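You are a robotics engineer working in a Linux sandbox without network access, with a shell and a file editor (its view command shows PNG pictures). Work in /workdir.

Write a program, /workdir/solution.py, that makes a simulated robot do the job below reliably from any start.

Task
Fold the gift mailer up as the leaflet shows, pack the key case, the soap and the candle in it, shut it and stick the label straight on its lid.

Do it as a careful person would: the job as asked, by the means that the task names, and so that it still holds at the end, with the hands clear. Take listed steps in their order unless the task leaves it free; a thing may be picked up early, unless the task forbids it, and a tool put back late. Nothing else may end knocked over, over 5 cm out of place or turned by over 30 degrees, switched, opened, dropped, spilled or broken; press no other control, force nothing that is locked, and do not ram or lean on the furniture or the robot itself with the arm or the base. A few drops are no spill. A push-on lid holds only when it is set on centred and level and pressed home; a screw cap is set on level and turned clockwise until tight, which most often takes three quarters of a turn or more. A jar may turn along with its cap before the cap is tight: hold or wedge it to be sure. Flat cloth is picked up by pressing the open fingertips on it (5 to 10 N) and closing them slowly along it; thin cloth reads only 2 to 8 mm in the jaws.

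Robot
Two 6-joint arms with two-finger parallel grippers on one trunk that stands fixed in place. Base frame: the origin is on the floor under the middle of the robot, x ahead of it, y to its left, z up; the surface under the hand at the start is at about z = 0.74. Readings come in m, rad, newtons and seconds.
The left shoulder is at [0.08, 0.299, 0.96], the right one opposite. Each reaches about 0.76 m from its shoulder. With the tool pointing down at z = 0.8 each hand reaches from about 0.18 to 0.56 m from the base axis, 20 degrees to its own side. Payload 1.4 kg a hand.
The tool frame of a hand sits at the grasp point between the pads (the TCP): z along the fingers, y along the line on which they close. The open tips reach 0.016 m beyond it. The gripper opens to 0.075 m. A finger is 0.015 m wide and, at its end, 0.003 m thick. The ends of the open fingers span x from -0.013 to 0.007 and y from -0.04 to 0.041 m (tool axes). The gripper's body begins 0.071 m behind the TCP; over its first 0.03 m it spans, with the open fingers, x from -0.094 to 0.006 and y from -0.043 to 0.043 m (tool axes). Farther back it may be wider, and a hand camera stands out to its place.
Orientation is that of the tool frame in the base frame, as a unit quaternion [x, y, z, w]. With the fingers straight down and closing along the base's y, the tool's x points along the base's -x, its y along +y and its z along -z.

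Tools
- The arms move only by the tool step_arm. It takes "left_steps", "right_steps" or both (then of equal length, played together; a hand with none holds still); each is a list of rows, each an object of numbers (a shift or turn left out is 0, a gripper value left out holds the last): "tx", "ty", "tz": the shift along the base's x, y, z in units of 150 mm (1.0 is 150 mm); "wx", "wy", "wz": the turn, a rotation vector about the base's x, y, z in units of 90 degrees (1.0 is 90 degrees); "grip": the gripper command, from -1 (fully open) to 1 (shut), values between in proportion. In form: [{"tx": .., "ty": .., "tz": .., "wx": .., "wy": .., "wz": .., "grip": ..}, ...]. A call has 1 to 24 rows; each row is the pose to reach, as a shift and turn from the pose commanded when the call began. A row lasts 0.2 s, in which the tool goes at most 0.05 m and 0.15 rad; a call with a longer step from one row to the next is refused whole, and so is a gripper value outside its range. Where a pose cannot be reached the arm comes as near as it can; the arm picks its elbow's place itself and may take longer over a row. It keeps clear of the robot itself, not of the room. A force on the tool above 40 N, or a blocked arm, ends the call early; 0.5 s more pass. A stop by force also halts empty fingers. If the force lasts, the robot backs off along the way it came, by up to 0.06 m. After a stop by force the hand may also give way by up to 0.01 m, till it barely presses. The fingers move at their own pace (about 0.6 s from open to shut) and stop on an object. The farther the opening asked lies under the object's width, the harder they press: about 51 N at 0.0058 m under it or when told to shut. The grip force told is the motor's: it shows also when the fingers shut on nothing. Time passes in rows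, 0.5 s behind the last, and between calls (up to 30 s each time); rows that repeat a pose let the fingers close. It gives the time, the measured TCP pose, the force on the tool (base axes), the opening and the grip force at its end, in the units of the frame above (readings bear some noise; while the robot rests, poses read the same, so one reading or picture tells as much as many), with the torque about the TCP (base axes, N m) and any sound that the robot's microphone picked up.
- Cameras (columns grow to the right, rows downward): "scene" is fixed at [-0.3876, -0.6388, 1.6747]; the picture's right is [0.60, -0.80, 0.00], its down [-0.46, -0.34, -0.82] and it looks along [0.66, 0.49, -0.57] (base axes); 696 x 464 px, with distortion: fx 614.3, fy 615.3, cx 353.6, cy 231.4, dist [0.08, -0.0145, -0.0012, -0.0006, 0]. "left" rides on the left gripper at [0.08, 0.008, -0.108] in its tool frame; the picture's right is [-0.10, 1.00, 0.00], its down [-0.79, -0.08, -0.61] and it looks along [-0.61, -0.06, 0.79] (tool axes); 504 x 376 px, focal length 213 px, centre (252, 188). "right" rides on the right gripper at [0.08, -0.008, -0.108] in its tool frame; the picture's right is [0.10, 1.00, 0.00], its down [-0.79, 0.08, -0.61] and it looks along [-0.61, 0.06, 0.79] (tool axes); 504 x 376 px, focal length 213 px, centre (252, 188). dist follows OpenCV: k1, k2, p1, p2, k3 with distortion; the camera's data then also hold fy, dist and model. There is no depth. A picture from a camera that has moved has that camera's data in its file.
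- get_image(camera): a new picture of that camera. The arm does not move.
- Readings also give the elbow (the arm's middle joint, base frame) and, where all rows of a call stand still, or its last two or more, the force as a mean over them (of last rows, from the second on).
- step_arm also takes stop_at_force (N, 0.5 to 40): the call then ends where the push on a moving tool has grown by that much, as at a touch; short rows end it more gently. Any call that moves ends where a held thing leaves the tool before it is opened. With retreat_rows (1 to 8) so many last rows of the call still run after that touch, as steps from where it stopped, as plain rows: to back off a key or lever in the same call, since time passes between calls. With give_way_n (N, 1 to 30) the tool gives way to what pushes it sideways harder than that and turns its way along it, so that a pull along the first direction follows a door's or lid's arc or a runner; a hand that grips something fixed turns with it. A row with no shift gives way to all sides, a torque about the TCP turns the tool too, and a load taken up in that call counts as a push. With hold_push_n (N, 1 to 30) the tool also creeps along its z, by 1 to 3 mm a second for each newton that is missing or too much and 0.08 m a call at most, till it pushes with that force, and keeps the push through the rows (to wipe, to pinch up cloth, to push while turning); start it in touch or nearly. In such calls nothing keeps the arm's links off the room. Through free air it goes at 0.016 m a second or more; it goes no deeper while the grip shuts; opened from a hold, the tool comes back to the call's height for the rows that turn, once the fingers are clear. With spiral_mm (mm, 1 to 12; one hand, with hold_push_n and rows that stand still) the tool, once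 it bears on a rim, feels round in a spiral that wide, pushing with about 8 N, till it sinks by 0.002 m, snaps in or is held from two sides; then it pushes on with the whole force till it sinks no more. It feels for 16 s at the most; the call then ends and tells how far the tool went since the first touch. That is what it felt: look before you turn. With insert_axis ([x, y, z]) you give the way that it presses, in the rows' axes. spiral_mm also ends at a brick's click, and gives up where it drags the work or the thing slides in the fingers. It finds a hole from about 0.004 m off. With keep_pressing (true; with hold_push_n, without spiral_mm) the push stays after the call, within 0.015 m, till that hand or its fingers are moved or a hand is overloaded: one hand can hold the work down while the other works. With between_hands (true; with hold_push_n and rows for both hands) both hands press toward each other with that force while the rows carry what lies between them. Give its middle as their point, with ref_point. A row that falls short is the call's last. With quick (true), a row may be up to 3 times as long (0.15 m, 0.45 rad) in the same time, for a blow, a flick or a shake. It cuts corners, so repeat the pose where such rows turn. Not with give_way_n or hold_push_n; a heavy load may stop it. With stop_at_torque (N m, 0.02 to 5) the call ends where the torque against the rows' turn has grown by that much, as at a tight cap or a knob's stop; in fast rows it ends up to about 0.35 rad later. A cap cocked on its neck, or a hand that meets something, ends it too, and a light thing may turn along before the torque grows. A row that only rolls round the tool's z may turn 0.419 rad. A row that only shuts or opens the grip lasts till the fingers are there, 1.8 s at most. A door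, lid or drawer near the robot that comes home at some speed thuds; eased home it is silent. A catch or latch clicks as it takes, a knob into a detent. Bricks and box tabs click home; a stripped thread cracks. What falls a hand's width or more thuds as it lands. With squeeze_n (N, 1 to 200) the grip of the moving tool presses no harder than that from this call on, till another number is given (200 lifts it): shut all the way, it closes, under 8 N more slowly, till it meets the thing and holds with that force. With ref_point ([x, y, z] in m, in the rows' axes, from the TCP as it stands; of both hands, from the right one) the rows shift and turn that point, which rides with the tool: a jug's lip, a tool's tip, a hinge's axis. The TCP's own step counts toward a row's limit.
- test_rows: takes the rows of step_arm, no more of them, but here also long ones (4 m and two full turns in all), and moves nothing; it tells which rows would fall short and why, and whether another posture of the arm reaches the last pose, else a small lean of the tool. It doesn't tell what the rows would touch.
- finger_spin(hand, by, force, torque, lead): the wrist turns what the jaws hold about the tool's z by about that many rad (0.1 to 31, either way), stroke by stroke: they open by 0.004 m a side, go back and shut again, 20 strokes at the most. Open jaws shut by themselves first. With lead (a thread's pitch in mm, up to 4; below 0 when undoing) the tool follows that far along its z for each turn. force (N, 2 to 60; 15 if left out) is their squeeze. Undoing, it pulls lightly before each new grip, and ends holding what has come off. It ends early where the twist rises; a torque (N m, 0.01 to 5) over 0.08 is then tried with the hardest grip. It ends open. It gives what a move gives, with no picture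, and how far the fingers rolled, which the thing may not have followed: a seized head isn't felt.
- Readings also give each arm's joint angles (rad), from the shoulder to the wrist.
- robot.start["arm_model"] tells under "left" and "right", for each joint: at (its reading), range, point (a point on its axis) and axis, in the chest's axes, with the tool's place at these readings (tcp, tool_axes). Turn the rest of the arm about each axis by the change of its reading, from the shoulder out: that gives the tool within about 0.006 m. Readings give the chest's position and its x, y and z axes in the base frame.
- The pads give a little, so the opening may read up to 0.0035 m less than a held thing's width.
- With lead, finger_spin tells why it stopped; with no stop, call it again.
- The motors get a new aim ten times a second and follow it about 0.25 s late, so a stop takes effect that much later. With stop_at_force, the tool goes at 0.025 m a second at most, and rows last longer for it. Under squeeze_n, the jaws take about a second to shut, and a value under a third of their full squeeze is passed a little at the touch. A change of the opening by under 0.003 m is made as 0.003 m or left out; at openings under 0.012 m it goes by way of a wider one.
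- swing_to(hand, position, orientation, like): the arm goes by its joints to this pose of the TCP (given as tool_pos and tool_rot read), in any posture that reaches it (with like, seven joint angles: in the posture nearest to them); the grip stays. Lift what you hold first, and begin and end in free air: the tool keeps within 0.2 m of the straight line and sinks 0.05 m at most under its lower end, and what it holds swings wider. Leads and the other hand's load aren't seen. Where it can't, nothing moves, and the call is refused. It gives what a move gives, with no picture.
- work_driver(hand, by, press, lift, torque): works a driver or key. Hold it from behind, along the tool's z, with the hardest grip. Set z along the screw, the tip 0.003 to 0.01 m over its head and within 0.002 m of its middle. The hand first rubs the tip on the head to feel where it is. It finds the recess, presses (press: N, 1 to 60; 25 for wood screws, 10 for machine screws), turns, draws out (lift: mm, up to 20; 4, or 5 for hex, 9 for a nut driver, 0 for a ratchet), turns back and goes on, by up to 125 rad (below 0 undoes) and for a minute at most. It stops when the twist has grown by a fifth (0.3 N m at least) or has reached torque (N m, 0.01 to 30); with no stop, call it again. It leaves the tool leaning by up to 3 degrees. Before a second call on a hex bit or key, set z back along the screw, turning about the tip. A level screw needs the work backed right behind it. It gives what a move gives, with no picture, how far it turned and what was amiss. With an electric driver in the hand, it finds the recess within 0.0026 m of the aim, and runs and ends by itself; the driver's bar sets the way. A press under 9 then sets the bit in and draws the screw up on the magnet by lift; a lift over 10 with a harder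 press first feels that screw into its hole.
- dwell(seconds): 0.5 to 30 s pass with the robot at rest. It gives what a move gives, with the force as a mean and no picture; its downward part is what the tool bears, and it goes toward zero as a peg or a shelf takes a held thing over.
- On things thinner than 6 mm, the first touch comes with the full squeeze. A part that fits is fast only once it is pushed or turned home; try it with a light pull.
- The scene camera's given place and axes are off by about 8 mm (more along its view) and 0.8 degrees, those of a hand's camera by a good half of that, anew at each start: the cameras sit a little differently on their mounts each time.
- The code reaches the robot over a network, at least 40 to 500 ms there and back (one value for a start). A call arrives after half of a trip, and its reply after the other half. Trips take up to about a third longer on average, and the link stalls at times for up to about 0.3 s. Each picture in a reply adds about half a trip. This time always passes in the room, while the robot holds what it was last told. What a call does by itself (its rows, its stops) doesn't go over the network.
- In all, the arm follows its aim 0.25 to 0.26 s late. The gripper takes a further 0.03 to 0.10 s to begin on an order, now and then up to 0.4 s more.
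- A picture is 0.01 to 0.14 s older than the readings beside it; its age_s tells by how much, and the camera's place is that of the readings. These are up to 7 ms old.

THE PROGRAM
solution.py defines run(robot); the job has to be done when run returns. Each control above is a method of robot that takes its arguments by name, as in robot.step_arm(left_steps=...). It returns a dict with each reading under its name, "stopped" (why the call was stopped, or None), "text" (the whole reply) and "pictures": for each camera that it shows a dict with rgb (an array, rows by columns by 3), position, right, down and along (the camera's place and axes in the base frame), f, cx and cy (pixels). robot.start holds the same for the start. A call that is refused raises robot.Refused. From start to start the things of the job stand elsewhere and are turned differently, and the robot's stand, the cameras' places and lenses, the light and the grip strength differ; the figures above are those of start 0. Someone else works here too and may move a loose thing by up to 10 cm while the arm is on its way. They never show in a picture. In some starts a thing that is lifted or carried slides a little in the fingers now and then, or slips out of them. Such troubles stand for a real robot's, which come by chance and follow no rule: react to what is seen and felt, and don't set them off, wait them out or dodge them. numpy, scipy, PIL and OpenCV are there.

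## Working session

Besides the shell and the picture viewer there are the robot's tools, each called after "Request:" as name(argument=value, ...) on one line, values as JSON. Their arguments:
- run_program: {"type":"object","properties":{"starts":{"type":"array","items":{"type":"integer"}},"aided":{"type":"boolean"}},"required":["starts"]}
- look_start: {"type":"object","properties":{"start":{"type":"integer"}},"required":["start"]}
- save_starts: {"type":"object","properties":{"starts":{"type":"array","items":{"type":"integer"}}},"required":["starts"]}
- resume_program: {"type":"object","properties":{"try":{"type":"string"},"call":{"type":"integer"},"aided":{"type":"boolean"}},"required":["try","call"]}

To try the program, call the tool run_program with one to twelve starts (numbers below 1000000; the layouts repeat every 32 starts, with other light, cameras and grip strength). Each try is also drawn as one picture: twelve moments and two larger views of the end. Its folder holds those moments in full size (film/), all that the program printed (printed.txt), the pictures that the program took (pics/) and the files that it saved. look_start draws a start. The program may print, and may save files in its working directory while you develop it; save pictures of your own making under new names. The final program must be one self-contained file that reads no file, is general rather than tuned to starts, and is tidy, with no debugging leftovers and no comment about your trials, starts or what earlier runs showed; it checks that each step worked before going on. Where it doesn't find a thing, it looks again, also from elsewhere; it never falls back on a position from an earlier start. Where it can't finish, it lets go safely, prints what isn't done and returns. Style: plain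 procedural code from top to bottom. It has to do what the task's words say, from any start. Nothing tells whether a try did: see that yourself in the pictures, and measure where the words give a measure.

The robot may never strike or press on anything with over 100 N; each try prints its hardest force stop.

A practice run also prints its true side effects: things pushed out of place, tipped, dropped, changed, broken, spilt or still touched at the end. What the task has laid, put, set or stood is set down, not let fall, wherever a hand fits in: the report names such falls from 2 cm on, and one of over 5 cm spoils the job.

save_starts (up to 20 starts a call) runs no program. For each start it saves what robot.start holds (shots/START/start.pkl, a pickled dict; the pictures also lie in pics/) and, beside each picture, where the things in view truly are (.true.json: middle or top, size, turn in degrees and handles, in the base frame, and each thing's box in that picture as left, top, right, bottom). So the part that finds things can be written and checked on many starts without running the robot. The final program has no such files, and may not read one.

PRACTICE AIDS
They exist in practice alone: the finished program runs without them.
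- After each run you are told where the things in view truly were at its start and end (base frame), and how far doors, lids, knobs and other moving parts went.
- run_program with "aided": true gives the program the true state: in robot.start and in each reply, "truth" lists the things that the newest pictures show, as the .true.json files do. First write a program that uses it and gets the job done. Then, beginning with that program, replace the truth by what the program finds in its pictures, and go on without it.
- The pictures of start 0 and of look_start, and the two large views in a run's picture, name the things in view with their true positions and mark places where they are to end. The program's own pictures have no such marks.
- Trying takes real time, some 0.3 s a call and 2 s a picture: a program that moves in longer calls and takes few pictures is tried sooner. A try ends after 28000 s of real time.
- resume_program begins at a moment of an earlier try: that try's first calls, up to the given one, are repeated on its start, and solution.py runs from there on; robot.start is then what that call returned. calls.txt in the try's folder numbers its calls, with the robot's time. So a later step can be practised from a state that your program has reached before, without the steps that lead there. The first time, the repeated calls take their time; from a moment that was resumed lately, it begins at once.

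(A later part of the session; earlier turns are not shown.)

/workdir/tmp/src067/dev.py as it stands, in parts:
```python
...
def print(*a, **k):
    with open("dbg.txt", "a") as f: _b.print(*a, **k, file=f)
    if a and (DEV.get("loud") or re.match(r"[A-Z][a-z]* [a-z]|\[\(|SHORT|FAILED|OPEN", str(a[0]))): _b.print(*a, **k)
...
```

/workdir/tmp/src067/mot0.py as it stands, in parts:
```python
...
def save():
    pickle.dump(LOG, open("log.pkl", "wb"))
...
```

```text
Stopped because the front wall could not be gripped.  Not done: folding the mailer, packing the gifts, shutting the lid, sticking the label on.
[('fold_box', 1417), ('fold_side', 1400), ('slide', 1366), ('take_front', 1343)] 243

start 165: the program ran to its end; ended at 611 s after 306 calls; force stops 0; side effects: none; picture: runs/067_start165/film.png
truly, at the start (base frame, m): gift mailer middle [0.414, -0.116, 0.741], turned -89.0 degrees; key case middle [0.344, 0.245, 0.748], turned 83.0 degrees; gift mailer inside top [0.418, -0.116, 0.743], turned -89.0 degrees; soap middle [0.564, 0.192, 0.748], turned -46.0 degrees; candle middle [0.441, 0.399, 0.749], turned 160.0 degrees; label middle [0.502, -0.415, 0.815], turned -96.0 degrees; gift mailer front wall middle [0.328, -0.117, 0.741], turned to 0.0 degrees (shut 90.0, open 0.0); gift mailer left front ear middle [0.328, -0.009, 0.741], turned to -0.0 degrees (shut 90.0, open 0.0); gift mailer left inner wall middle [0.412, 0.082, 0.741], turned to -0.0 degrees (shut 90.0, open 0.0); gift mailer right front ear middle [0.331, -0.225, 0.741], turned to -0.0 degrees (shut 90.0, open 0.0); gift mailer left outer wall middle [0.412, 0.007, 0.741], turned to -0.0 degrees (shut 90.0, open 0.0); gift mailer left wall top middle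 [0.412, 0.045, 0.741], turned to -0.0 degrees (shut 90.0, open 0.0); gift mailer right outer wall middle [0.415, -0.239, 0.741], turned to -0.0 degrees (shut 90.0, open 0.0); gift mailer back wall middle [0.5, -0.115, 0.741], turned to -0.0 degrees (shut 90.0, open 0.0); gift mailer right wall top middle [0.416, -0.277, 0.741], turned to -0.0 degrees (shut 90.0, open 0.0); gift mailer left back ear middle [0.497, -0.007, 0.741], turned to 0.0 degrees (shut 90.0, open 0.0)
truly, at the end (base frame, m): gift mailer middle [0.455, 0.037, 0.741], turned -95.0 degrees; key case middle [0.347, 0.505, 0.748], turned -143.0 degrees; gift mailer inside top [0.459, 0.037, 0.743], turned -95.0 degrees; soap middle [0.499, 0.564, 0.748], turned 31.0 degrees; candle middle [0.448, 0.453, 0.749], turned 162.0 degrees; label middle [0.502, -0.415, 0.815], turned -96.0 degrees; label feeder middle [0.54, -0.419, 0.777], turned -96.0 degrees; gift mailer right inner wall middle [0.438, -0.16, 0.742], turned to 0.6 degrees (shut 90.0, open 0.0); gift mailer left wall top middle [0.463, 0.122, 0.81], turned to 93.1 degrees (shut 90.0, open 0.0); gift mailer left lid wing middle [0.517, 0.134, 0.86], turned to 1.2 degrees (shut 90.0, open 0.0)
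truly, parts that move: gift mailer front wall turns from 90 (shut) to 0 (open) degrees: 0 at the start, -4.5 to 91.1 on the way, 90.1 at the end; gift mailer left front ear turns from 90 (shut) to 0 (open) degrees: -0 at the start, -0.5 to 172 on the way, 89.5 at the end; gift mailer left inner wall turns from 90 (shut) to 0 (open) degrees: -0 at the start, -2.4 to 110.5 on the way, 86.2 at the end; gift mailer right front ear turns from 90 (shut) to 0 (open) degrees: -0 at the start, -0 to 171.2 on the way, 97.1 at the end; gift mailer left outer wall turns from 90 (shut) to 0 (open) degrees: -0 at the start, -2 to 90.6 on the way, 89.6 at the end; gift mailer left wall top turns from 90 (shut) to 0 (open) degrees: -0 at the start, -2.2 to 99 on the way, 93.1 at the end; gift mailer right outer wall turns from 90 (shut) to 0 (open) degrees: -0 at the start, -1.3 to 3.8 on the way, -0 at the end; gift mailer back wall turns from 90 (shut) to 0 (open) degrees: -0 at the start, -0.1 to 97.3 on the way, 89.1 at the end
The blank is taken anew: the mailer slipped out of the fingers.
Stopped because the front wall could not be gripped.  Not done: folding the mailer, packing the gifts, shutting the lid, sticking the label on.
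[('fold_box', 1417), ('fold_side', 1400), ('slide', 1366), ('take_front', 1343)] 304

start 167: the program ran to its end; ended at 386 s after 174 calls; force stops 1, the hardest at 43 N; side effects: none; picture: runs/067_start167/film.png
truly, at the start (base frame, m): gift mailer middle [0.425, 0.04, 0.741], turned -83.0 degrees; key case middle [0.408, 0.523, 0.748], turned -42.0 degrees; gift mailer inside top [0.429, 0.04, 0.743], turned -83.0 degrees; soap middle [0.423, 0.375, 0.748], turned 59.0 degrees; candle middle [0.671, 0.258, 0.749], turned 16.0 degrees; label middle [0.389, -0.262, 0.815], turned -114.0 degrees; gift mailer right front ear middle [0.354, -0.077, 0.741], turned to -0.0 degrees (shut 90.0, open 0.0); gift mailer left inner wall middle [0.401, 0.236, 0.741], turned to -0.0 degrees (shut 90.0, open 0.0); gift mailer front wall middle [0.34, 0.029, 0.741], turned to 0.0 degrees (shut 90.0, open 0.0); gift mailer left wall top middle [0.405, 0.199, 0.741], turned to -0.0 degrees (shut 90.0, open 0.0); gift mailer left front ear middle [0.328, 0.136, 0.741], turned to -0.0 degrees (shut 90.0, open 0.0); gift mailer left outer wall middle [0.41, 0.162, 0.741], turned to -0.0 degrees (shut 90.0, open 0.0); gift mailer right outer wall middle [0.44, -0.082, 0.741], turned to -0.0 degrees (shut 90.0, open 0.0); gift mailer right wall top middle [0.444, -0.12, 0.741], turned to -0.0 degrees (shut 90.0, open 0.0); gift mailer right inner wall middle [0.449, -0.157, 0.741], turned to -0.0 degrees (shut 90.0, open 0.0); gift mailer left back ear middle [0.496, 0.157, 0.741], turned to 0.0 degrees (shut 90.0, open 0.0)
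truly, at the end (base frame, m): gift mailer middle [0.357, 0.116, 0.794], turned -88.0 degrees; key case middle [0.408, 0.523, 0.748], turned -42.0 degrees; soap middle [0.501, 0.458, 0.748], turned 20.0 degrees; candle middle [0.497, 0.569, 0.749], turned 57.0 degrees; label middle [0.389, -0.262, 0.815], turned -114.0 degrees; gift mailer left inner wall middle [0.348, 0.313, 0.793], turned to -0.3 degrees (shut 90.0, open 0.0); gift mailer left wall top middle [0.351, 0.276, 0.793], turned to -1.2 degrees (shut 90.0, open 0.0); gift mailer left outer wall middle [0.353, 0.239, 0.793], turned to -1.0 degrees (shut 90.0, open 0.0); label feeder middle [0.424, -0.278, 0.777], turned -114.0 degrees; gift mailer left front ear middle [0.395, 0.199, 0.853], turned to 98.2 degrees (shut 90.0, open 0.0); gift mailer left back ear middle [0.386, 0.198, 0.764], turned to 98.2 degrees (shut 90.0, open 0.0); gift mailer front wall middle [0.382, 0.117, 0.87], turned to 41.2 degrees (shut 90.0, open 0.0); cream table lamp middle [0.51, -0.7, 0.777], turned -90.0 degrees; gift mailer left lid wing middle [0.471, 0.222, 0.742], turned to 1.0 degrees (shut 90.0, open 0.0); gift mailer right inner wall middle [0.363, -0.082, 0.794], turned to -0.3 degrees (shut 90.0, open 0.0)
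truly, parts that move: gift mailer right front ear turns from 90 (shut) to 0 (open) degrees: -0 at the start, -0 to 31.2 on the way, 29.9 at the end; gift mailer left inner wall turns from 90 (shut) to 0 (open) degrees: -0 at the start, -2.6 to 13 on the way, -0.3 at the end; gift mailer front wall turns from 90 (shut) to 0 (open) degrees: 0 at the start, -3.3 to 86.7 on the way, 41.2 at the end; gift mailer left wall top turns from 90 (shut) to 0 (open) degrees: -0 at the start, -2.4 to 12.7 on the way, -1.2 at the end; gift mailer left front ear turns from 90 (shut) to 0 (open) degrees: -0 at the start, -0 to 172 on the way, 98.2 at the end; gift mailer left outer wall turns from 90 (shut) to 0 (open) degrees: -0 at the start, -6.9 to 12 on the way, -1 at the end; gift mailer right outer wall turns from 90 (shut) to 0 (open) degrees: -0 at the start, -6.7 to 2.8 on the way, -0.2 at the end; gift mailer right wall top turns from 90 (shut) to 0 (open) degrees: -0 at the start, -0.5 to 0.2 on the way, -0.4 at the end
Stopped because stopped in row 8 (left hand): the force on the tool passed its limit at 43 N (the readings are from after the stop); the commanded pose is now the measured one.  Not done: folding the mailer, packing the gifts, shutting the lid, sticking the label on.
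[('fold_box', 1411), ('fold_side', 1384), ('roll_side', 1300), ('go', 662)] 168

start 168: the program ran to its end; ended at 1120 s after 648 calls; force stops 0; side effects: none; picture: runs/067_start168/film.png
truly, at the start (base frame, m): gift mailer middle [0.481, 0.204, 0.741], turned 95.0 degrees; key case middle [0.345, 0.467, 0.748], turned -170.0 degrees; gift mailer inside top [0.477, 0.203, 0.743], turned 95.0 degrees; soap middle [0.332, 0.374, 0.748], turned 135.0 degrees; candle middle [0.479, 0.528, 0.749], turned -120.0 degrees; label middle [0.429, -0.271, 0.815], turned -112.0 degrees; gift mailer left lid wing middle [0.321, 0.086, 0.741], turned to 0.0 degrees (shut 90.0, open 0.0); gift mailer left back ear middle [0.407, 0.088, 0.741], turned to 0.0 degrees (shut 90.0, open 0.0); gift mailer tuck flap middle [0.231, 0.18, 0.741], turned to -0.0 degrees (shut 90.0, open 0.0); gift mailer right lid wing middle [0.302, 0.289, 0.741], turned to 0.0 degrees (shut 90.0, open 0.0); gift mailer lid middle [0.311, 0.187, 0.741], turned to -0.0 degrees (shut 90.0, open 0.0); gift mailer right back ear middle [0.386, 0.303, 0.741], turned to 0.0 degrees (shut 90.0, open 0.0); gift mailer back wall middle [0.395, 0.195, 0.741], turned to -0.0 degrees (shut 90.0, open 0.0); gift mailer left wall top middle [0.496, 0.043, 0.741], turned to -0.0 degrees (shut 90.0, open 0.0); gift mailer left inner wall middle [0.499, 0.007, 0.741], turned to -0.0 degrees (shut 90.0, open 0.0); gift mailer left outer wall middle [0.492, 0.081, 0.741], turned to -0.0 degrees (shut 90.0, open 0.0)
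truly, at the end (base frame, m): label middle [0.452, 0.069, 0.81], turned -65.0 degrees; label feeder middle [0.464, -0.285, 0.777], turned -112.0 degrees; gift mailer left wall top middle [0.403, 0.164, 0.81], turned to 91.5 degrees (shut 90.0, open 0.0); cream table lamp middle [0.46, -0.7, 0.777], turned -90.0 degrees; gift mailer left outer wall middle [0.402, 0.167, 0.776], turned to 89.6 degrees (shut 90.0, open 0.0); gift mailer left inner wall middle [0.405, 0.161, 0.777], turned to 87.9 degrees (shut 90.0, open 0.0)
truly, parts that move: gift mailer left lid wing turns from 90 (shut) to 0 (open) degrees: 0 at the start, -0.1 to 172 on the way, 102.6 at the end; gift mailer left back ear turns from 90 (shut) to 0 (open) degrees: 0 at the start, -43 to 172 on the way, 89.5 at the end; gift mailer tuck flap turns from 90 (shut) to 0 (open) degrees: -0 at the start, -0 to 114.6 on the way, 88.1 at the end; gift mailer right lid wing turns from 90 (shut) to 0 (open) degrees: 0 at the start, 0 to 172 on the way, 103.1 at the end; gift mailer lid turns from 90 (shut) to 0 (open) degrees: -0 at the start, -8.5 to 91.5 on the way, 91.5 at the end; gift mailer right back ear turns from 90 (shut) to 0 (open) degrees: 0 at the start, -20.9 to 172 on the way, 90 at the end; gift mailer back wall turns from 90 (shut) to 0 (open) degrees: -0 at the start, -0.2 to 95.5 on the way, 91.1 at the end; gift mailer left wall top turns from 90 (shut) to 0 (open) degrees: -0 at the start, -2 to 97.9 on the way, 91.5 at the end
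The blank is taken anew: the mailer slipped out of the fingers.
The mailer is folded, packed, shut and labelled.

start 169: the program ran to its end; ended at 864 s after 487 calls; force stops 0; side effects: gift label is still touched; picture: runs/067_start169/film.png
truly, at the start (base frame, m): gift mailer middle [0.353, 0.012, 0.741], turned -91.0 degrees; key case middle [0.653, 0.314, 0.748], turned 112.0 degrees; gift mailer inside top [0.357, 0.012, 0.743], turned -91.0 degrees; soap middle [0.425, 0.365, 0.748], turned 13.0 degrees; candle middle [0.485, 0.252, 0.749], turned -59.0 degrees; label middle [0.29, -0.354, 0.815], turned -105.0 degrees; label feeder middle [0.327, -0.364, 0.777], turned -105.0 degrees; gift mailer left inner wall middle [0.359, 0.21, 0.741], turned to -0.0 degrees (shut 90.0, open 0.0); gift mailer left wall top middle [0.358, 0.173, 0.741], turned to -0.0 degrees (shut 90.0, open 0.0); gift mailer left outer wall middle [0.357, 0.135, 0.741], turned to -0.0 degrees (shut 90.0, open 0.0); gift mailer left front ear middle [0.272, 0.122, 0.741], turned to -0.0 degrees (shut 90.0, open 0.0); gift mailer left back ear middle [0.441, 0.118, 0.741], turned to 0.0 degrees (shut 90.0, open 0.0); gift mailer right inner wall middle [0.348, -0.186, 0.741], turned to -0.0 degrees (shut 90.0, open 0.0); gift mailer front wall middle [0.268, 0.014, 0.741], turned to 0.0 degrees (shut 90.0, open 0.0); gift mailer left lid wing middle [0.526, 0.11, 0.741], turned to 0.0 degrees (shut 90.0, open 0.0); gift mailer right wall top middle [0.349, -0.149, 0.741], turned to -0.0 degrees (shut 90.0, open 0.0)
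truly, at the end (base frame, m): label middle [0.222, -0.443, 0.957], turned 161.0 degrees; label feeder middle [0.327, -0.364, 0.777], turned -105.0 degrees; gift mailer left wall top middle [0.37, 0.154, 0.81], turned to 91.9 degrees (shut 90.0, open 0.0); gift mailer left lid wing middle [0.377, 0.142, 0.82], turned to 102.3 degrees (shut 90.0, open 0.0); gift mailer left outer wall middle [0.368, 0.157, 0.776], turned to 89.6 degrees (shut 90.0, open 0.0)
truly, parts that move: gift mailer left inner wall turns from 90 (shut) to 0 (open) degrees: -0 at the start, -2.7 to 109.8 on the way, 87.5 at the end; gift mailer left wall top turns from 90 (shut) to 0 (open) degrees: -0 at the start, -2.5 to 98.6 on the way, 91.9 at the end; gift mailer left outer wall turns from 90 (shut) to 0 (open) degrees: -0 at the start, -1.4 to 90.6 on the way, 89.6 at the end; gift mailer left front ear turns from 90 (shut) to 0 (open) degrees: -0 at the start, -0 to 172 on the way, 90 at the end; gift mailer left back ear turns from 90 (shut) to 0 (open) degrees: 0 at the start, -49.3 to 172 on the way, 89.5 at the end; gift mailer right inner wall turns from 90 (shut) to 0 (open) degrees: -0 at the start, -0.1 to 110.6 on the way, 87 at the end; gift mailer front wall turns from 90 (shut) to 0 (open) degrees: 0 at the start, -3.9 to 91.1 on the way, 90.7 at the end; gift mailer left lid wing turns from 90 (shut) to 0 (open) degrees: 0 at the start, 0 to 172 on the way, 102.3 at the end
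The blank is taken anew: the mailer slipped out of the fingers.
Stopped because the mailer is not to be seen as it should be.  Not done: sticking the label on.
[('stick_label', 1901), ('lay_label', 1859), ('find_box', 755)] 485

start 170: the program ran to its end; ended at 935 s after 509 calls; force stops 0; side effects: none; picture: runs/067_start170/film.png
truly, at the start (base frame, m): gift mailer middle [0.361, -0.027, 0.741], turned -71.0 degrees; key case middle [0.428, 0.368, 0.748], turned 158.0 degrees; gift mailer inside top [0.365, -0.026, 0.743], turned -71.0 degrees; soap middle [0.412, 0.246, 0.748], turned 176.0 degrees; candle middle [0.524, 0.257, 0.749], turned 3.0 degrees; label middle [0.453, -0.392, 0.815], turned -102.0 degrees; gift mailer front wall middle [0.28, -0.055, 0.741], turned to 0.0 degrees (shut 90.0, open 0.0); gift mailer left inner wall middle [0.296, 0.16, 0.741], turned to -0.0 degrees (shut 90.0, open 0.0); gift mailer left wall top middle [0.308, 0.125, 0.741], turned to -0.0 degrees (shut 90.0, open 0.0); gift mailer left front ear middle [0.246, 0.047, 0.741], turned to -0.0 degrees (shut 90.0, open 0.0); gift mailer left outer wall middle [0.32, 0.089, 0.741], turned to -0.0 degrees (shut 90.0, open 0.0); gift mailer left back ear middle [0.405, 0.103, 0.741], turned to 0.0 degrees (shut 90.0, open 0.0); gift mailer right front ear middle [0.317, -0.157, 0.741], turned to -0.0 degrees (shut 90.0, open 0.0); gift mailer right outer wall middle [0.402, -0.143, 0.741], turned to -0.0 degrees (shut 90.0, open 0.0); gift mailer left lid wing middle [0.488, 0.126, 0.741], turned to 0.0 degrees (shut 90.0, open 0.0); gift mailer back wall middle [0.443, 0.002, 0.741], turned to -0.0 degrees (shut 90.0, open 0.0)
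truly, at the end (base frame, m): label middle [0.44, 0.049, 0.81], turned -61.0 degrees; label feeder middle [0.491, -0.4, 0.777], turned -102.0 degrees; gift mailer left wall top middle [0.386, 0.14, 0.81], turned to 92.0 degrees (shut 90.0, open 0.0); gift mailer left outer wall middle [0.384, 0.143, 0.776], turned to 89.6 degrees (shut 90.0, open 0.0); gift mailer left inner wall middle [0.387, 0.137, 0.777], turned to 87.4 degrees (shut 90.0, open 0.0)
truly, parts that move: gift mailer front wall turns from 90 (shut) to 0 (open) degrees: 0 at the start, -4.9 to 89.6 on the way, 89.3 at the end; gift mailer left inner wall turns from 90 (shut) to 0 (open) degrees: -0 at the start, -2.6 to 110.3 on the way, 87.4 at the end; gift mailer left wall top turns from 90 (shut) to 0 (open) degrees: -0 at the start, -2.4 to 98.5 on the way, 92 at the end; gift mailer left front ear turns from 90 (shut) to 0 (open) degrees: -0 at the start, -0.1 to 172 on the way, 89.5 at the end; gift mailer left outer wall turns from 90 (shut) to 0 (open) degrees: -0 at the start, -1.5 to 90.6 on the way, 89.6 at the end; gift mailer left back ear turns from 90 (shut) to 0 (open) degrees: 0 at the start, -46.5 to 171.9 on the way, 89.7 at the end; gift mailer right front ear turns from 90 (shut) to 0 (open) degrees: -0 at the start, -0 to 172 on the way, 90 at the end; gift mailer right outer wall turns from 90 (shut) to 0 (open) degrees: -0 at the start, -1.4 to 90.5 on the way, 89.6 at the end
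The blank is taken anew: the mailer slipped out of the fingers.
The mailer is folded, packed, shut and labelled.

start 173: the program ran to its end; ended at 991 s after 565 calls; force stops 0; side effects: none; picture: runs/067_start173/film.png
truly, at the start (base frame, m): gift mailer middle [0.387, 0.0, 0.741], turned -65.0 degrees; key case middle [0.411, 0.332, 0.748], turned 5.0 degrees; gift mailer inside top [0.391, 0.001, 0.743], turned -65.0 degrees; soap middle [0.641, 0.354, 0.748], turned -138.0 degrees; candle middle [0.594, 0.242, 0.749], turned 72.0 degrees; label middle [0.397, -0.33, 0.815], turned -115.0 degrees; label feeder middle [0.432, -0.346, 0.777], turned -115.0 degrees; gift mailer right front ear middle [0.357, -0.134, 0.741], turned to -0.0 degrees (shut 90.0, open 0.0); gift mailer right inner wall middle [0.471, -0.179, 0.741], turned to -0.0 degrees (shut 90.0, open 0.0); gift mailer right wall top middle [0.456, -0.146, 0.741], turned to -0.0 degrees (shut 90.0, open 0.0); gift mailer right outer wall middle [0.44, -0.112, 0.741], turned to -0.0 degrees (shut 90.0, open 0.0); gift mailer left inner wall middle [0.303, 0.179, 0.741], turned to -0.0 degrees (shut 90.0, open 0.0)
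truly, at the end (base frame, m): label middle [0.448, 0.034, 0.81], turned -62.0 degrees; label feeder middle [0.432, -0.346, 0.777], turned -115.0 degrees; gift mailer left wall top middle [0.397, 0.126, 0.81], turned to 90.9 degrees (shut 90.0, open 0.0); gift mailer left outer wall middle [0.396, 0.129, 0.776], turned to 89.6 degrees (shut 90.0, open 0.0); gift mailer left inner wall middle [0.399, 0.123, 0.777], turned to 88.5 degrees (shut 90.0, open 0.0)
truly, parts that move: gift mailer right front ear turns from 90 (shut) to 0 (open) degrees: -0 at the start, -0 to 172 on the way, 89.5 at the end; gift mailer right inner wall turns from 90 (shut) to 0 (open) degrees: -0 at the start, -0.1 to 110.8 on the way, 87.3 at the end; gift mailer right wall top turns from 90 (shut) to 0 (open) degrees: -0 at the start, -0.4 to 99 on the way, 92.1 at the end; gift mailer right outer wall turns from 90 (shut) to 0 (open) degrees: -0 at the start, -0 to 90.5 on the way, 89.6 at the end; gift mailer left inner wall turns from 90 (shut) to 0 (open) degrees: -0 at the start, -2.2 to 110.5 on the way, 88.5 at the end; gift mailer left wall top turns from 90 (shut) to 0 (open) degrees: -0 at the start, -2 to 98.8 on the way, 90.9 at the end; gift mailer left outer wall turns from 90 (shut) to 0 (open) degrees: -0 at the start, -4.1 to 90.6 on the way, 89.6 at the end; gift mailer left back ear turns from 90 (shut) to 0 (open) degrees: 0 at the start, -73 to 172 on the way, 89.5 at the end
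The blank is taken anew: the left hand cannot reach [0.5 0.2 0.9].
The mailer is folded, packed, shut and labelled.

start 174: the program ran to its end; ended at 576 s after 320 calls; force stops 0; side effects: none; picture: runs/067_start174/film.png
truly, at the start (base frame, m): gift mailer middle [0.403, -0.046, 0.741], turned -108.0 degrees; key case middle [0.521, 0.32, 0.748], turned -33.0 degrees; gift mailer inside top [0.407, -0.048, 0.743], turned -108.0 degrees; soap middle [0.334, 0.28, 0.748], turned 174.0 degrees; candle middle [0.573, 0.096, 0.749], turned 165.0 degrees; label middle [0.491, -0.334, 0.815], turned -66.0 degrees; gift mailer right front ear middle [0.289, -0.122, 0.741], turned to -0.0 degrees (shut 90.0, open 0.0); gift mailer right outer wall middle [0.365, -0.163, 0.741], turned to -0.0 degrees (shut 90.0, open 0.0); gift mailer right wall top middle [0.353, -0.199, 0.741], turned to -0.0 degrees (shut 90.0, open 0.0); gift mailer front wall middle [0.321, -0.02, 0.741], turned to 0.0 degrees (shut 90.0, open 0.0); gift mailer right inner wall middle [0.341, -0.234, 0.741], turned to -0.0 degrees (shut 90.0, open 0.0); gift mailer right back ear middle [0.45, -0.175, 0.741], turned to 0.0 degrees (shut 90.0, open 0.0); gift mailer back wall middle [0.485, -0.073, 0.741], turned to -0.0 degrees (shut 90.0, open 0.0); gift mailer left front ear middle [0.356, 0.082, 0.741], turned to -0.0 degrees (shut 90.0, open 0.0); gift mailer left outer wall middle [0.441, 0.071, 0.741], turned to -0.0 degrees (shut 90.0, open 0.0); gift mailer right lid wing middle [0.532, -0.196, 0.741], turned to 0.0 degrees (shut 90.0, open 0.0)
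truly, at the end (base frame, m): gift mailer middle [0.461, 0.064, 0.741], turned -86.0 degrees; key case middle [0.49, 0.453, 0.748], turned 19.0 degrees; gift mailer inside top [0.465, 0.064, 0.743], turned -86.0 degrees; soap middle [0.347, 0.456, 0.748], turned -152.0 degrees; candle middle [0.446, 0.563, 0.749], turned -150.0 degrees; label middle [0.491, -0.334, 0.815], turned -66.0 degrees; label feeder middle [0.526, -0.319, 0.777], turned -66.0 degrees; gift mailer left lid wing middle [0.506, 0.17, 0.86], turned to 1.3 degrees (shut 90.0, open 0.0); gift mailer left wall top middle [0.455, 0.149, 0.81], turned to 93.6 degrees (shut 90.0, open 0.0); gift mailer left outer wall middle [0.455, 0.152, 0.776], turned to 89.6 degrees (shut 90.0, open 0.0); gift mailer left inner wall middle [0.455, 0.145, 0.776], turned to 85.8 degrees (shut 90.0, open 0.0)
truly, parts that move: gift mailer right front ear turns from 90 (shut) to 0 (open) degrees: -0 at the start, -0.3 to 172 on the way, 97.2 at the end; gift mailer right outer wall turns from 90 (shut) to 0 (open) degrees: -0 at the start, -1.3 to 1.8 on the way, 0.3 at the end; gift mailer right wall top turns from 90 (shut) to 0 (open) degrees: -0 at the start, -0.4 to 0.2 on the way, -0.3 at the end; gift mailer front wall turns from 90 (shut) to 0 (open) degrees: 0 at the start, -3.6 to 90.9 on the way, 89.8 at the end; gift mailer right inner wall turns from 90 (shut) to 0 (open) degrees: -0 at the start, -0.3 to 0.1 on the way, -0.3 at the end; gift mailer right back ear turns from 90 (shut) to 0 (open) degrees: 0 at the start, -24.5 to 169.2 on the way, 95 at the end; gift mailer back wall turns from 90 (shut) to 0 (open) degrees: -0 at the start, -0.3 to 97 on the way, 89 at the end; gift mailer left front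 ear turns from 90 (shut) to 0 (open) degrees: -0 at the start, -0 to 172 on the way, 89.5 at the end
The blank is taken anew: the mailer slipped out of the fingers.
Stopped because the front wall could not be gripped.  Not done: folding the mailer, packing the gifts, shutting the lid, sticking the label on.
[('fold_box', 1417), ('fold_side', 1400), ('slide', 1366), ('take_front', 1343)] 318

start 175: the program ran to its end; ended at 324 s after 166 calls; force stops 0; side effects: none; picture: runs/067_start175/film.png
truly, at the start (base frame, m): gift mailer middle [0.358, 0.109, 0.741], turned -122.0 degrees; key case middle [0.294, 0.474, 0.748], turned 132.0 degrees; gift mailer inside top [0.362, 0.107, 0.743], turned -122.0 degrees; soap middle [0.353, 0.351, 0.748], turned 12.0 degrees; candle middle [0.544, 0.344, 0.749], turned -167.0 degrees; label middle [0.463, -0.249, 0.815], turned -119.0 degrees; gift mailer right wall top middle [0.274, -0.028, 0.741], turned to -0.0 degrees (shut 90.0, open 0.0); gift mailer right outer wall middle [0.294, 0.004, 0.741], turned to -0.0 degrees (shut 90.0, open 0.0); gift mailer right inner wall middle [0.254, -0.059, 0.741], turned to -0.0 degrees (shut 90.0, open 0.0); gift mailer right front ear middle [0.23, 0.062, 0.741], turned to -0.0 degrees (shut 90.0, open 0.0); gift mailer right back ear middle [0.374, -0.027, 0.741], turned to 0.0 degrees (shut 90.0, open 0.0); gift mailer left front ear middle [0.343, 0.245, 0.741], turned to -0.0 degrees (shut 90.0, open 0.0); gift mailer front wall middle [0.285, 0.154, 0.741], turned to 0.0 degrees (shut 90.0, open 0.0); gift mailer back wall middle [0.432, 0.064, 0.741], turned to -0.0 degrees (shut 90.0, open 0.0); gift mailer left inner wall middle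 [0.462, 0.277, 0.741], turned to -0.0 degrees (shut 90.0, open 0.0); gift mailer right lid wing middle [0.449, -0.067, 0.741], turned to 0.0 degrees (shut 90.0, open 0.0)
truly, at the end (base frame, m): gift mailer middle [0.461, 0.054, 0.788], turned -89.0 degrees; key case middle [0.294, 0.474, 0.748], turned 132.0 degrees; soap middle [0.447, 0.449, 0.748], turned 22.0 degrees; candle middle [0.495, 0.559, 0.749], turned -141.0 degrees; label middle [0.463, -0.249, 0.815], turned -119.0 degrees; gift mailer left inner wall middle [0.459, 0.252, 0.785], turned to 0.7 degrees (shut 90.0, open 0.0); cream table lamp middle [0.41, -0.75, 0.777], turned -90.0 degrees; label feeder middle [0.496, -0.267, 0.777], turned -119.0 degrees; gift mailer left front ear middle [0.458, 0.137, 0.859], turned to 97.5 degrees (shut 90.0, open 0.0); gift mailer left outer wall middle [0.459, 0.177, 0.785], turned to 1.2 degrees (shut 90.0, open 0.0); gift mailer right inner wall middle [0.465, -0.144, 0.792], turned to -0.6 degrees (shut 90.0, open 0.0)
truly, parts that move: gift mailer right wall top turns from 90 (shut) to 0 (open) degrees: -0 at the start, -0.7 to 0.2 on the way, -0.7 at the end; gift mailer right outer wall turns from 90 (shut) to 0 (open) degrees: -0 at the start, -1.4 to 1.3 on the way, 0.1 at the end; gift mailer right inner wall turns from 90 (shut) to 0 (open) degrees: -0 at the start, -0.6 to 0.1 on the way, -0.6 at the end; gift mailer right front ear turns from 90 (shut) to 0 (open) degrees: -0 at the start, -0 to -0 on the way, 0 at the end; gift mailer right back ear turns from 90 (shut) to 0 (open) degrees: 0 at the start, -18.3 to 0.6 on the way, -10.7 at the end; gift mailer left front ear turns from 90 (shut) to 0 (open) degrees: -0 at the start,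 -0 to 172 on the way, 97.5 at the end; gift mailer front wall turns from 90 (shut) to 0 (open) degrees: 0 at the start, -4.6 to 85.9 on the way, 40.8 at the end; gift mailer back wall turns from 90 (shut) to 0 (open) degrees: -0 at the start, -0 to 96.3 on the way, 77.6 at the end
Stopped because the mailer is not to be seen as it should be.  Not done: folding the mailer, packing the gifts, shutting the lid, sticking the label on.
[('fold_box', 1411), ('fold_side', 1399), ('find_dropped', 1358), ('find_box', 755)] 164

start 176: the program ran to its end; ended at 1116 s after 560 calls; force stops 0; side effects: none; picture: runs/067_start176/film.png
truly, at the start (base frame, m): gift mailer middle [0.463, -0.096, 0.741], turned 30.0 degrees; key case middle [0.395, 0.369, 0.748], turned 85.0 degrees; gift mailer inside top [0.461, -0.093, 0.743], turned 30.0 degrees; soap middle [0.601, 0.339, 0.748], turned 111.0 degrees; candle middle [0.446, 0.258, 0.749], turned -54.0 degrees; label middle [0.383, -0.355, 0.815], turned -90.0 degrees; gift mailer left back ear middle [0.327, -0.078, 0.741], turned to 0.0 degrees (shut 90.0, open 0.0); gift mailer left outer wall middle [0.357, -0.158, 0.741], turned to -0.0 degrees (shut 90.0, open 0.0); gift mailer left wall top middle [0.324, -0.177, 0.741], turned to -0.0 degrees (shut 90.0, open 0.0); gift mailer left lid wing middle [0.289, -0.001, 0.741], turned to 0.0 degrees (shut 90.0, open 0.0); gift mailer left inner wall middle [0.292, -0.196, 0.741], turned to -0.0 degrees (shut 90.0, open 0.0); gift mailer back wall middle [0.419, -0.022, 0.741], turned to -0.0 degrees (shut 90.0, open 0.0); gift mailer tuck flap middle [0.336, 0.121, 0.741], turned to -0.0 degrees (shut 90.0, open 0.0); gift mailer lid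 middle [0.377, 0.051, 0.741], turned to -0.0 degrees (shut 90.0, open 0.0); gift mailer left front ear middle [0.413, -0.223, 0.741], turned to -0.0 degrees (shut 90.0, open 0.0); gift mailer front wall middle [0.506, -0.17, 0.741], turned to 0.0 degrees (shut 90.0, open 0.0)
truly, at the end (base frame, m): label middle [0.444, 0.033, 0.81], turned -65.0 degrees; label feeder middle [0.421, -0.355, 0.777], turned -90.0 degrees
truly, parts that move: gift mailer left back ear turns from 90 (shut) to 0 (open) degrees: 0 at the start, -44.1 to 172 on the way, 89.4 at the end; gift mailer left outer wall turns from 90 (shut) to 0 (open) degrees: -0 at the start, -1.3 to 90.7 on the way, 89.6 at the end; gift mailer left wall top turns from 90 (shut) to 0 (open) degrees: -0 at the start, -1.9 to 98.3 on the way, 92.2 at the end; gift mailer left lid wing turns from 90 (shut) to 0 (open) degrees: 0 at the start, -0.1 to 172 on the way, 102.4 at the end; gift mailer left inner wall turns from 90 (shut) to 0 (open) degrees: -0 at the start, -2.1 to 112.6 on the way, 87.2 at the end; gift mailer back wall turns from 90 (shut) to 0 (open) degrees: -0 at the start, -0.9 to 96.7 on the way, 91.1 at the end; gift mailer tuck flap turns from 90 (shut) to 0 (open) degrees: -0 at the start, -0 to 114.6 on the way, 88.1 at the end; gift mailer lid turns from 90 (shut) to 0 (open) degrees: -0 at the start, -8.8 to 91.5 on the way, 91.5 at the end
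The blank is taken anew: the mailer slipped out of the fingers.
The mailer is folded, packed, shut and labelled.
```

```bash
cd /workdir; for s in 161 162 164 165 167 168 169 170 173 174 175 176; do echo "== $s"; grep -A3 -E "INJECTED" runs/067_start$s/dbg.txt | cut -c1-230 | sed 's/.*INJECTED/INJ/' | grep -v "^--" | grep -vE "^\[\(|^MARK|^book|^wall"; done
```

```text
== 161
INJ [('roll_side', 1), ('slide', 3)] 245
NOFIT 254 NOFIT 254 NOFIT 254 NOFIT 254 NOFIT 254 NOFIT 254 Stopped because the mailer is not to be seen as it should be.  Not done: folding the mailer, packing the gifts, shutting the lid, sticking the label on.
== 162
INJ [('roll_side', 1), ('slide', 3)] 207
NOFIT 216 NOFIT 216 NOFIT 216 NOFIT 216 NOFIT 216 Stopped because the mailer is not to be seen as it should be.  Not done: folding the mailer, packing the gifts, shutting the lid, sticking the label on.
== 164
INJ [('hand_over', 1), ('rr', 1)] 93
lifted [1 -1 -1|-0 0 -0] 
INJ [('hand_over', 1), ('rr', 1)] 206
found [1 -1 -0|-0 -0 -0] lfe=90 li=85/90 lo=90 lt=94/90 rfe=97
Stopped because the front wall could not be gripped.  Not done: folding the mailer, packing the gifts, shutting the lid, sticking the label on.
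== 165
INJ [('crease_back_wall', 1), ('rr', 2)] 99
The blank is taken anew: the mailer slipped out of the fingers.
is 0.43 -0.03 -31 R -90 132,-85 -50: lag14 is 0.35 0.09 -79 miss 3 -2
flap 2.0 lifted [-1 2 -0|-0 0 -0] 
INJ [('crease_back_wall', 1), ('rr', 2)] 267
found [-4 11 -0|2 0 -0] lbe=90 lfe=90 li=85/90 lo=90 lt=94/90
Stopped because the front wall could not be gripped.  Not done: folding the mailer, packing the gifts, shutting the lid, sticking the label on.
== 167
INJ [('roll_side', 1), ('slide', 3)] 135
NOFIT 144 NOFIT 144 NOFIT 144 NOFIT 144 NOFIT 144 found [-2 -66 57|-82 -1 -2] lfe=98 fr=42/87
NOFIT 153 NOFIT 154 slid [-68 -57 53|-86 0 -0] lfe=98 fr=52/86 ba=86/96 rfe=30/-1
STOP 168 stopped in row 8 (left hand):  Stopped because stopped in row 8 (left hand): the force on the tool passed its limit at 43 N (the readings are from after the stop); the commanded pose is now the measured one.  Not done: fo
== 168
INJ [('crease_back_wall', 1), ('rr', 2)] 203
The blank is taken anew: the mailer slipped out of the fingers.
is 0.43 -0.03 -35 L 90 -155,52 10: lag12 is 0.43 -0.04 -25 miss 2 -0
L -90 72,245 15: lag34 is 0.43 -0.02 -16 miss 13 -5
INJ [('crease_back_wall', 1), ('rr', 2)] 405
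NOFIT 414 NOFIT 414 NOFIT 414 found [2 -1 -1|0 0 0] lbe=89 lfe=89 li=85/90 lo=90 lt=94/90
slid [2 0 1|1 0 0] ba=89 rfe=97/93 fr=87 lbe=89 lfe=89 li=85/90 lo=90 lt=94/89
<90 44 11 89 89?> P12.9/6<70 89 89?> 6N P8.8/28<79 89 89?> 20N HEARD click P8.8/26<80 89 89?> 0N <94> 19N rolled [3 -1 0|1 -0 -0] ba=89 rfe=90 fr=89/86 lbe=89 lfe=89 li=86/90 lo=90 lt=94/89
== 169
INJ [('crease_back_wall', 1), ('rr', 2)] 113
The blank is taken anew: the mailer slipped out of the fingers.
is 0.42 -0.04 -57 R 0 198,47 -35: lag18 is 0.35 -0.00 -91 miss 3 -1
flap 2.0 lifted [-2 -2 -3|-0 -0 0] 
INJ [('crease_back_wall', 1), ('rr', 2)] 272
NOFIT 281 NOFIT 281 NOFIT 281 found [-1 -1 -0|1 -0 -0] li=85/90 lo=90 lt=94/90 rfe=98
slid [-4 -1 2|2 0 0] li=85/90 lo=90 lt=94/90 rfe=98 fr=88 ba=89/92 li=-1/-4 lbe=89 rbe=93/96
<90 48 11 89 89?> P13.3/7<69 88 89?> 10N P8.8/5HEARD click <80 88 89?> 11N <94> 20N rolled [-2 -1 0|1 0 0] li=86/90 lo=90 lt=94/90 rfe=90 ri=85/90 rt=94/90 fr=89 ba=89 li=-2
== 170
INJ [('crease_back_wall', 1), ('rr', 2)] 117
The blank is taken anew: the mailer slipped out of the fingers.
is 0.41 -0.02 -46 R 0 198,47 -45: lag36 is 0.37 -0.03 -86 miss 7 -5
flap 2.0 lifted [-4 2 -1|-0 0 -0] 
INJ [('crease_back_wall', 1), ('rr', 2)] 272
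NOFIT 281 NOFIT 281 NOFIT 281 found [-0 2 -0|1 -0 -0] li=85/90 lt=94/90 lfe=89 lo=90
slid [-2 2 1|1 0 -0] li=85/90 lt=94/90 rfe=97 fr=87 ba=89 lfe=89 lo=90 rbe=96
<90 46 10 90 89?> P8.8/6HEARD click <80 89 89?> 11N <94> 20N rolled [-1 -0 0|1 -0 -0] li=86/90 lt=94/90 rfe=90 ri=85/90 fr=90/86 ba=89 lfe=90 lo=90
== 173
INJ [('crease_back_wall', 1), ('rr', 2)] 120
The blank is taken anew: the left hand cannot reach [0.5 0.2 0.9].
is 0.41 -0.01 -66 R 0 155,52 -25: lag13 is 0.36 0.02 -92 miss 5 1
INJ [('crease_back_wall', 1), ('rr', 2)] 328
NOFIT 337 NOFIT 337 NOFIT 337 found [1 5 -0|1 -0 -0] lbe=90 li=86/90 lo=90 lt=93/90 fr=90 li=-7
slid [1 5 -0|1 0 -0] lbe=90 li=86/90 lo=90 lt=93/90 rfe=98 fr=89 ba=90 li=-7 rbe=97
<90 46 11 90 90?> STOP 358 stopped in row 9 (right hand): P11.3/4<69 90 90?> 8N P8.6/51HEARD click <80 89 90?> 14N <94> 15N rolled [2 4 -0|1 -0 -1] lbe=90 li=86/90 lo=90 lt=93/90 rfe=90 fr=90 ba=90 li=-7 ri=85/90
== 174
INJ [('crease_back_wall', 1), ('rr', 2)] 129
The blank is taken anew: the mailer slipped out of the fingers.
is 0.42 -0.02 -42 R 0 198,47 -45: lag25 is 0.36 0.06 -79 miss 31 -7
flap 2.1 lifted [-5 0 -3|-0 0 0] 
== 175
INJ [('roll_side', 1), ('slide', 3)] 155
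NOFIT 164 NOFIT 164 NOFIT 164 NOFIT 164 NOFIT 164 NOFIT 164 Stopped because the mailer is not to be seen as it should be.  Not done: folding the mailer, packing the gifts, shutting the lid, sticking the label on.
== 176
INJ [('crease_back_wall', 1), ('rr', 2)] 152
The blank is taken anew: the mailer slipped out of the fingers.
is 0.42 -0.02 -44 R 0 198,47 -45: lag21 is 0.36 0.07 -82 miss 29 -7
flap 2.1 lifted [-2 0 -3|-0 -0 0] 
INJ [('crease_back_wall', 1), ('rr', 2)] 317
NOFIT 326 NOFIT 326 NOFIT 326 found [-0 -2 -0|0 -0 1] li=86/90 lo=90 lt=93/89 lbe=90 fr=90/78
NOFIT 335 slid [16 3 14|16 -0 -1] lfe=89 li=85/90 lo=90 lt=95/89 ba=89 lbe=90 fr=88/77
<91 54 10 88 89?> STOP 345 stopped in row 8 (right hand): P9.0/28<70 85 89?> 21N P9.0/41HEARD click <81 85 89?> 13N <94> 15N rolled [2 -0 2|3 -0 1] li=85/90 lo=90 lt=95/89 ba=90 rt=94/90 fr=87/78 rfe=90 ri=85/90
```

```bash
cd /workdir && python3 - <<'E'
from PIL import Image
import glob
ims=[]
for s in (161,162,175,167,164,169):
    f=sorted(glob.glob(f'runs/067_start{s}/pics/*_scene.png'))[-1]; print(f)
    ims.append(Image.open(f).resize((522,348)))
W=Image.new('RGB',(522*3,348*2))
for i,im in enumerate(ims): W.paste(im,(522*(i%3),348*(i//3)))
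W.save('tmp/m.png')
E
```

```text
runs/067_start161/pics/284_scene.png
runs/067_start162/pics/244_scene.png
runs/067_start175/pics/190_scene.png
runs/067_start167/pics/186_scene.png
runs/067_start164/pics/272_scene.png
runs/067_start169/pics/520_scene.png
```

View /workdir/tmp/m.png

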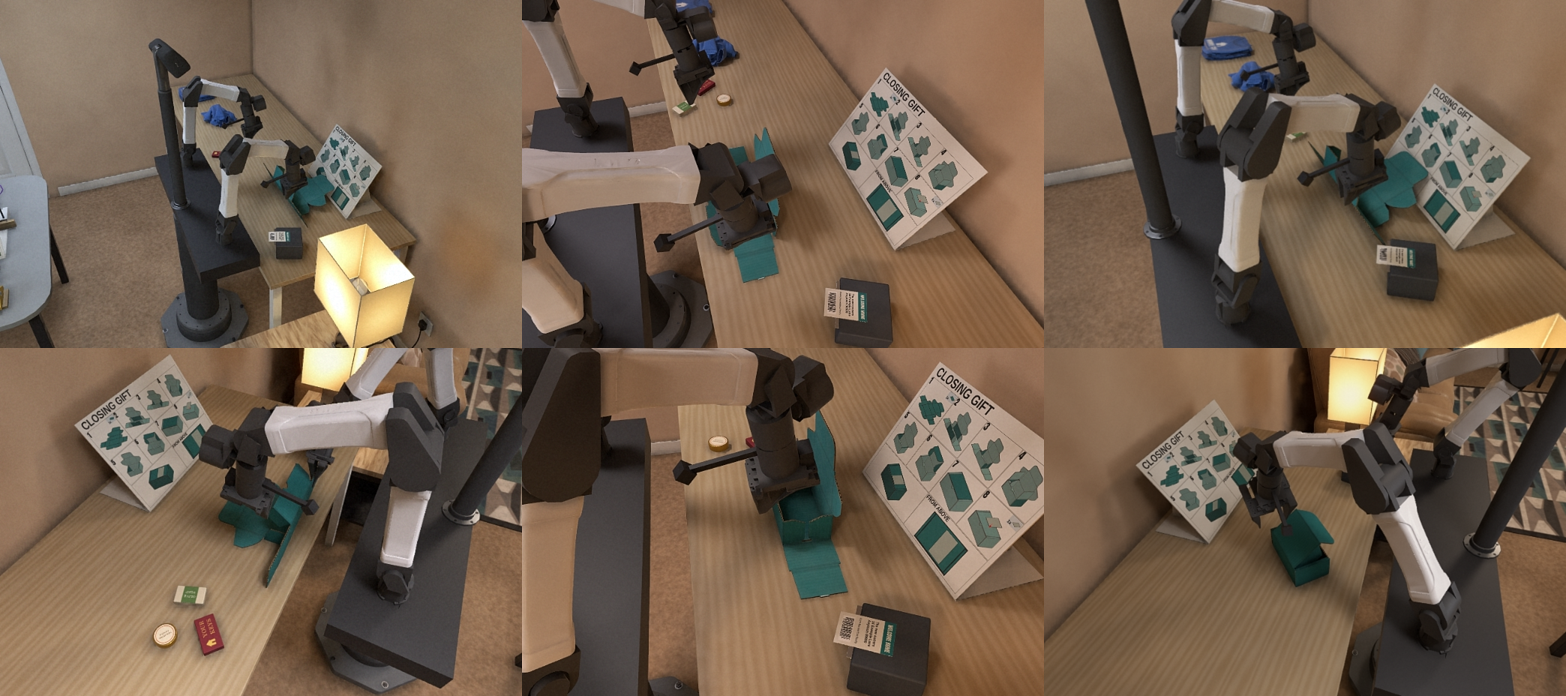

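```bash
cd /workdir && tail -12 runs/067_start169/dbg.txt | cut -c1-300; python3 tools/tb.py 067_start169 - 440 487 fr ba lid tuck 2>&1 | cut -c1-170 | tail -50
```

```text
MARK rolled2 319
slid [-3 1 1|1 -0 0] li=86/90 lo=90 lt=94/90 rfe=90 ri=85/90 ro=90 rt=94/90 fr=89 ba=89 li=-2
low 3 dz2 key 48 packed True {tip 16 2 -123 z11 tilt 0 box -7 1 1} low 0 dz1 soa 46 packed True {tip 17 -5 -110 z28 tilt 0 box 1 2 -0} low 0 dz1 can 52 packed True {tip 16 -3 -89 z46 tilt 0 box -4 -2 -49} MARK packed 399
slid [-3 -1 2|1 -0 1] li=86/90 lo=90 lt=93 ri=86/90 ro=90 rt=94/90 fr=89 ba=89
<172 -2 89?> 6.1000000000000005 pinched [-3 -2 0|0 -0 -0] lt=93 ri=86/90 ro=90 rt=93/90 fr=89 ba=90 rw=172
<172 -3 90?> 5.8 MARK wings 427
<90 2 115> <43 115 103 104> <54 115 103 103> <60 115 103 103> <50 90> <86 51> shut [-2 -3 -0|0 -0 0] lo=90 lt=92 ri=87 ro=90 rt=92 li=53/91 lw=102 rw=103 tu=57/90
MARK shut 465
NOFIT 473 turned 0.432 0.080 -48 [-7 5 -0|0 0 1] lo=90 lt=92 ro=90 rt=92 fr=91 ba=91 li=52/91 lw=102 rw=103 tu=68/90
(72, 1, 0) [ 3. -4.] pinch (array([-7., 11., 14.]), 1, 0, [0.815, 0.844]) [ -1. -19.   8.] [ 2. -1.  2.]
NOFIT 485 NOFIT 485 NOFIT 485 Stopped because the mailer is not to be seen as it should be.  Not done: sticking the label on.
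[('stick_label', 1901), ('lay_label', 1859), ('find_box', 755)] 485
Traceback (most recent call last):
  File "/workdir/tools/tb.py", line 16, in <module>
    print(i,L[i-1-n0][0][:2],'%.3f %.3f %.0f|%.0f %.0f %.0f'%(*B[:2,3],1000*(B[2,3]-TABLE),yaw_of(B),*np.degrees(np.arcsin(B[2,1::-1]))),'?'*(T is None),*[f"{k}={F.get(by
                                                                                                                                                                        ~~
KeyError: 'tuck'
```

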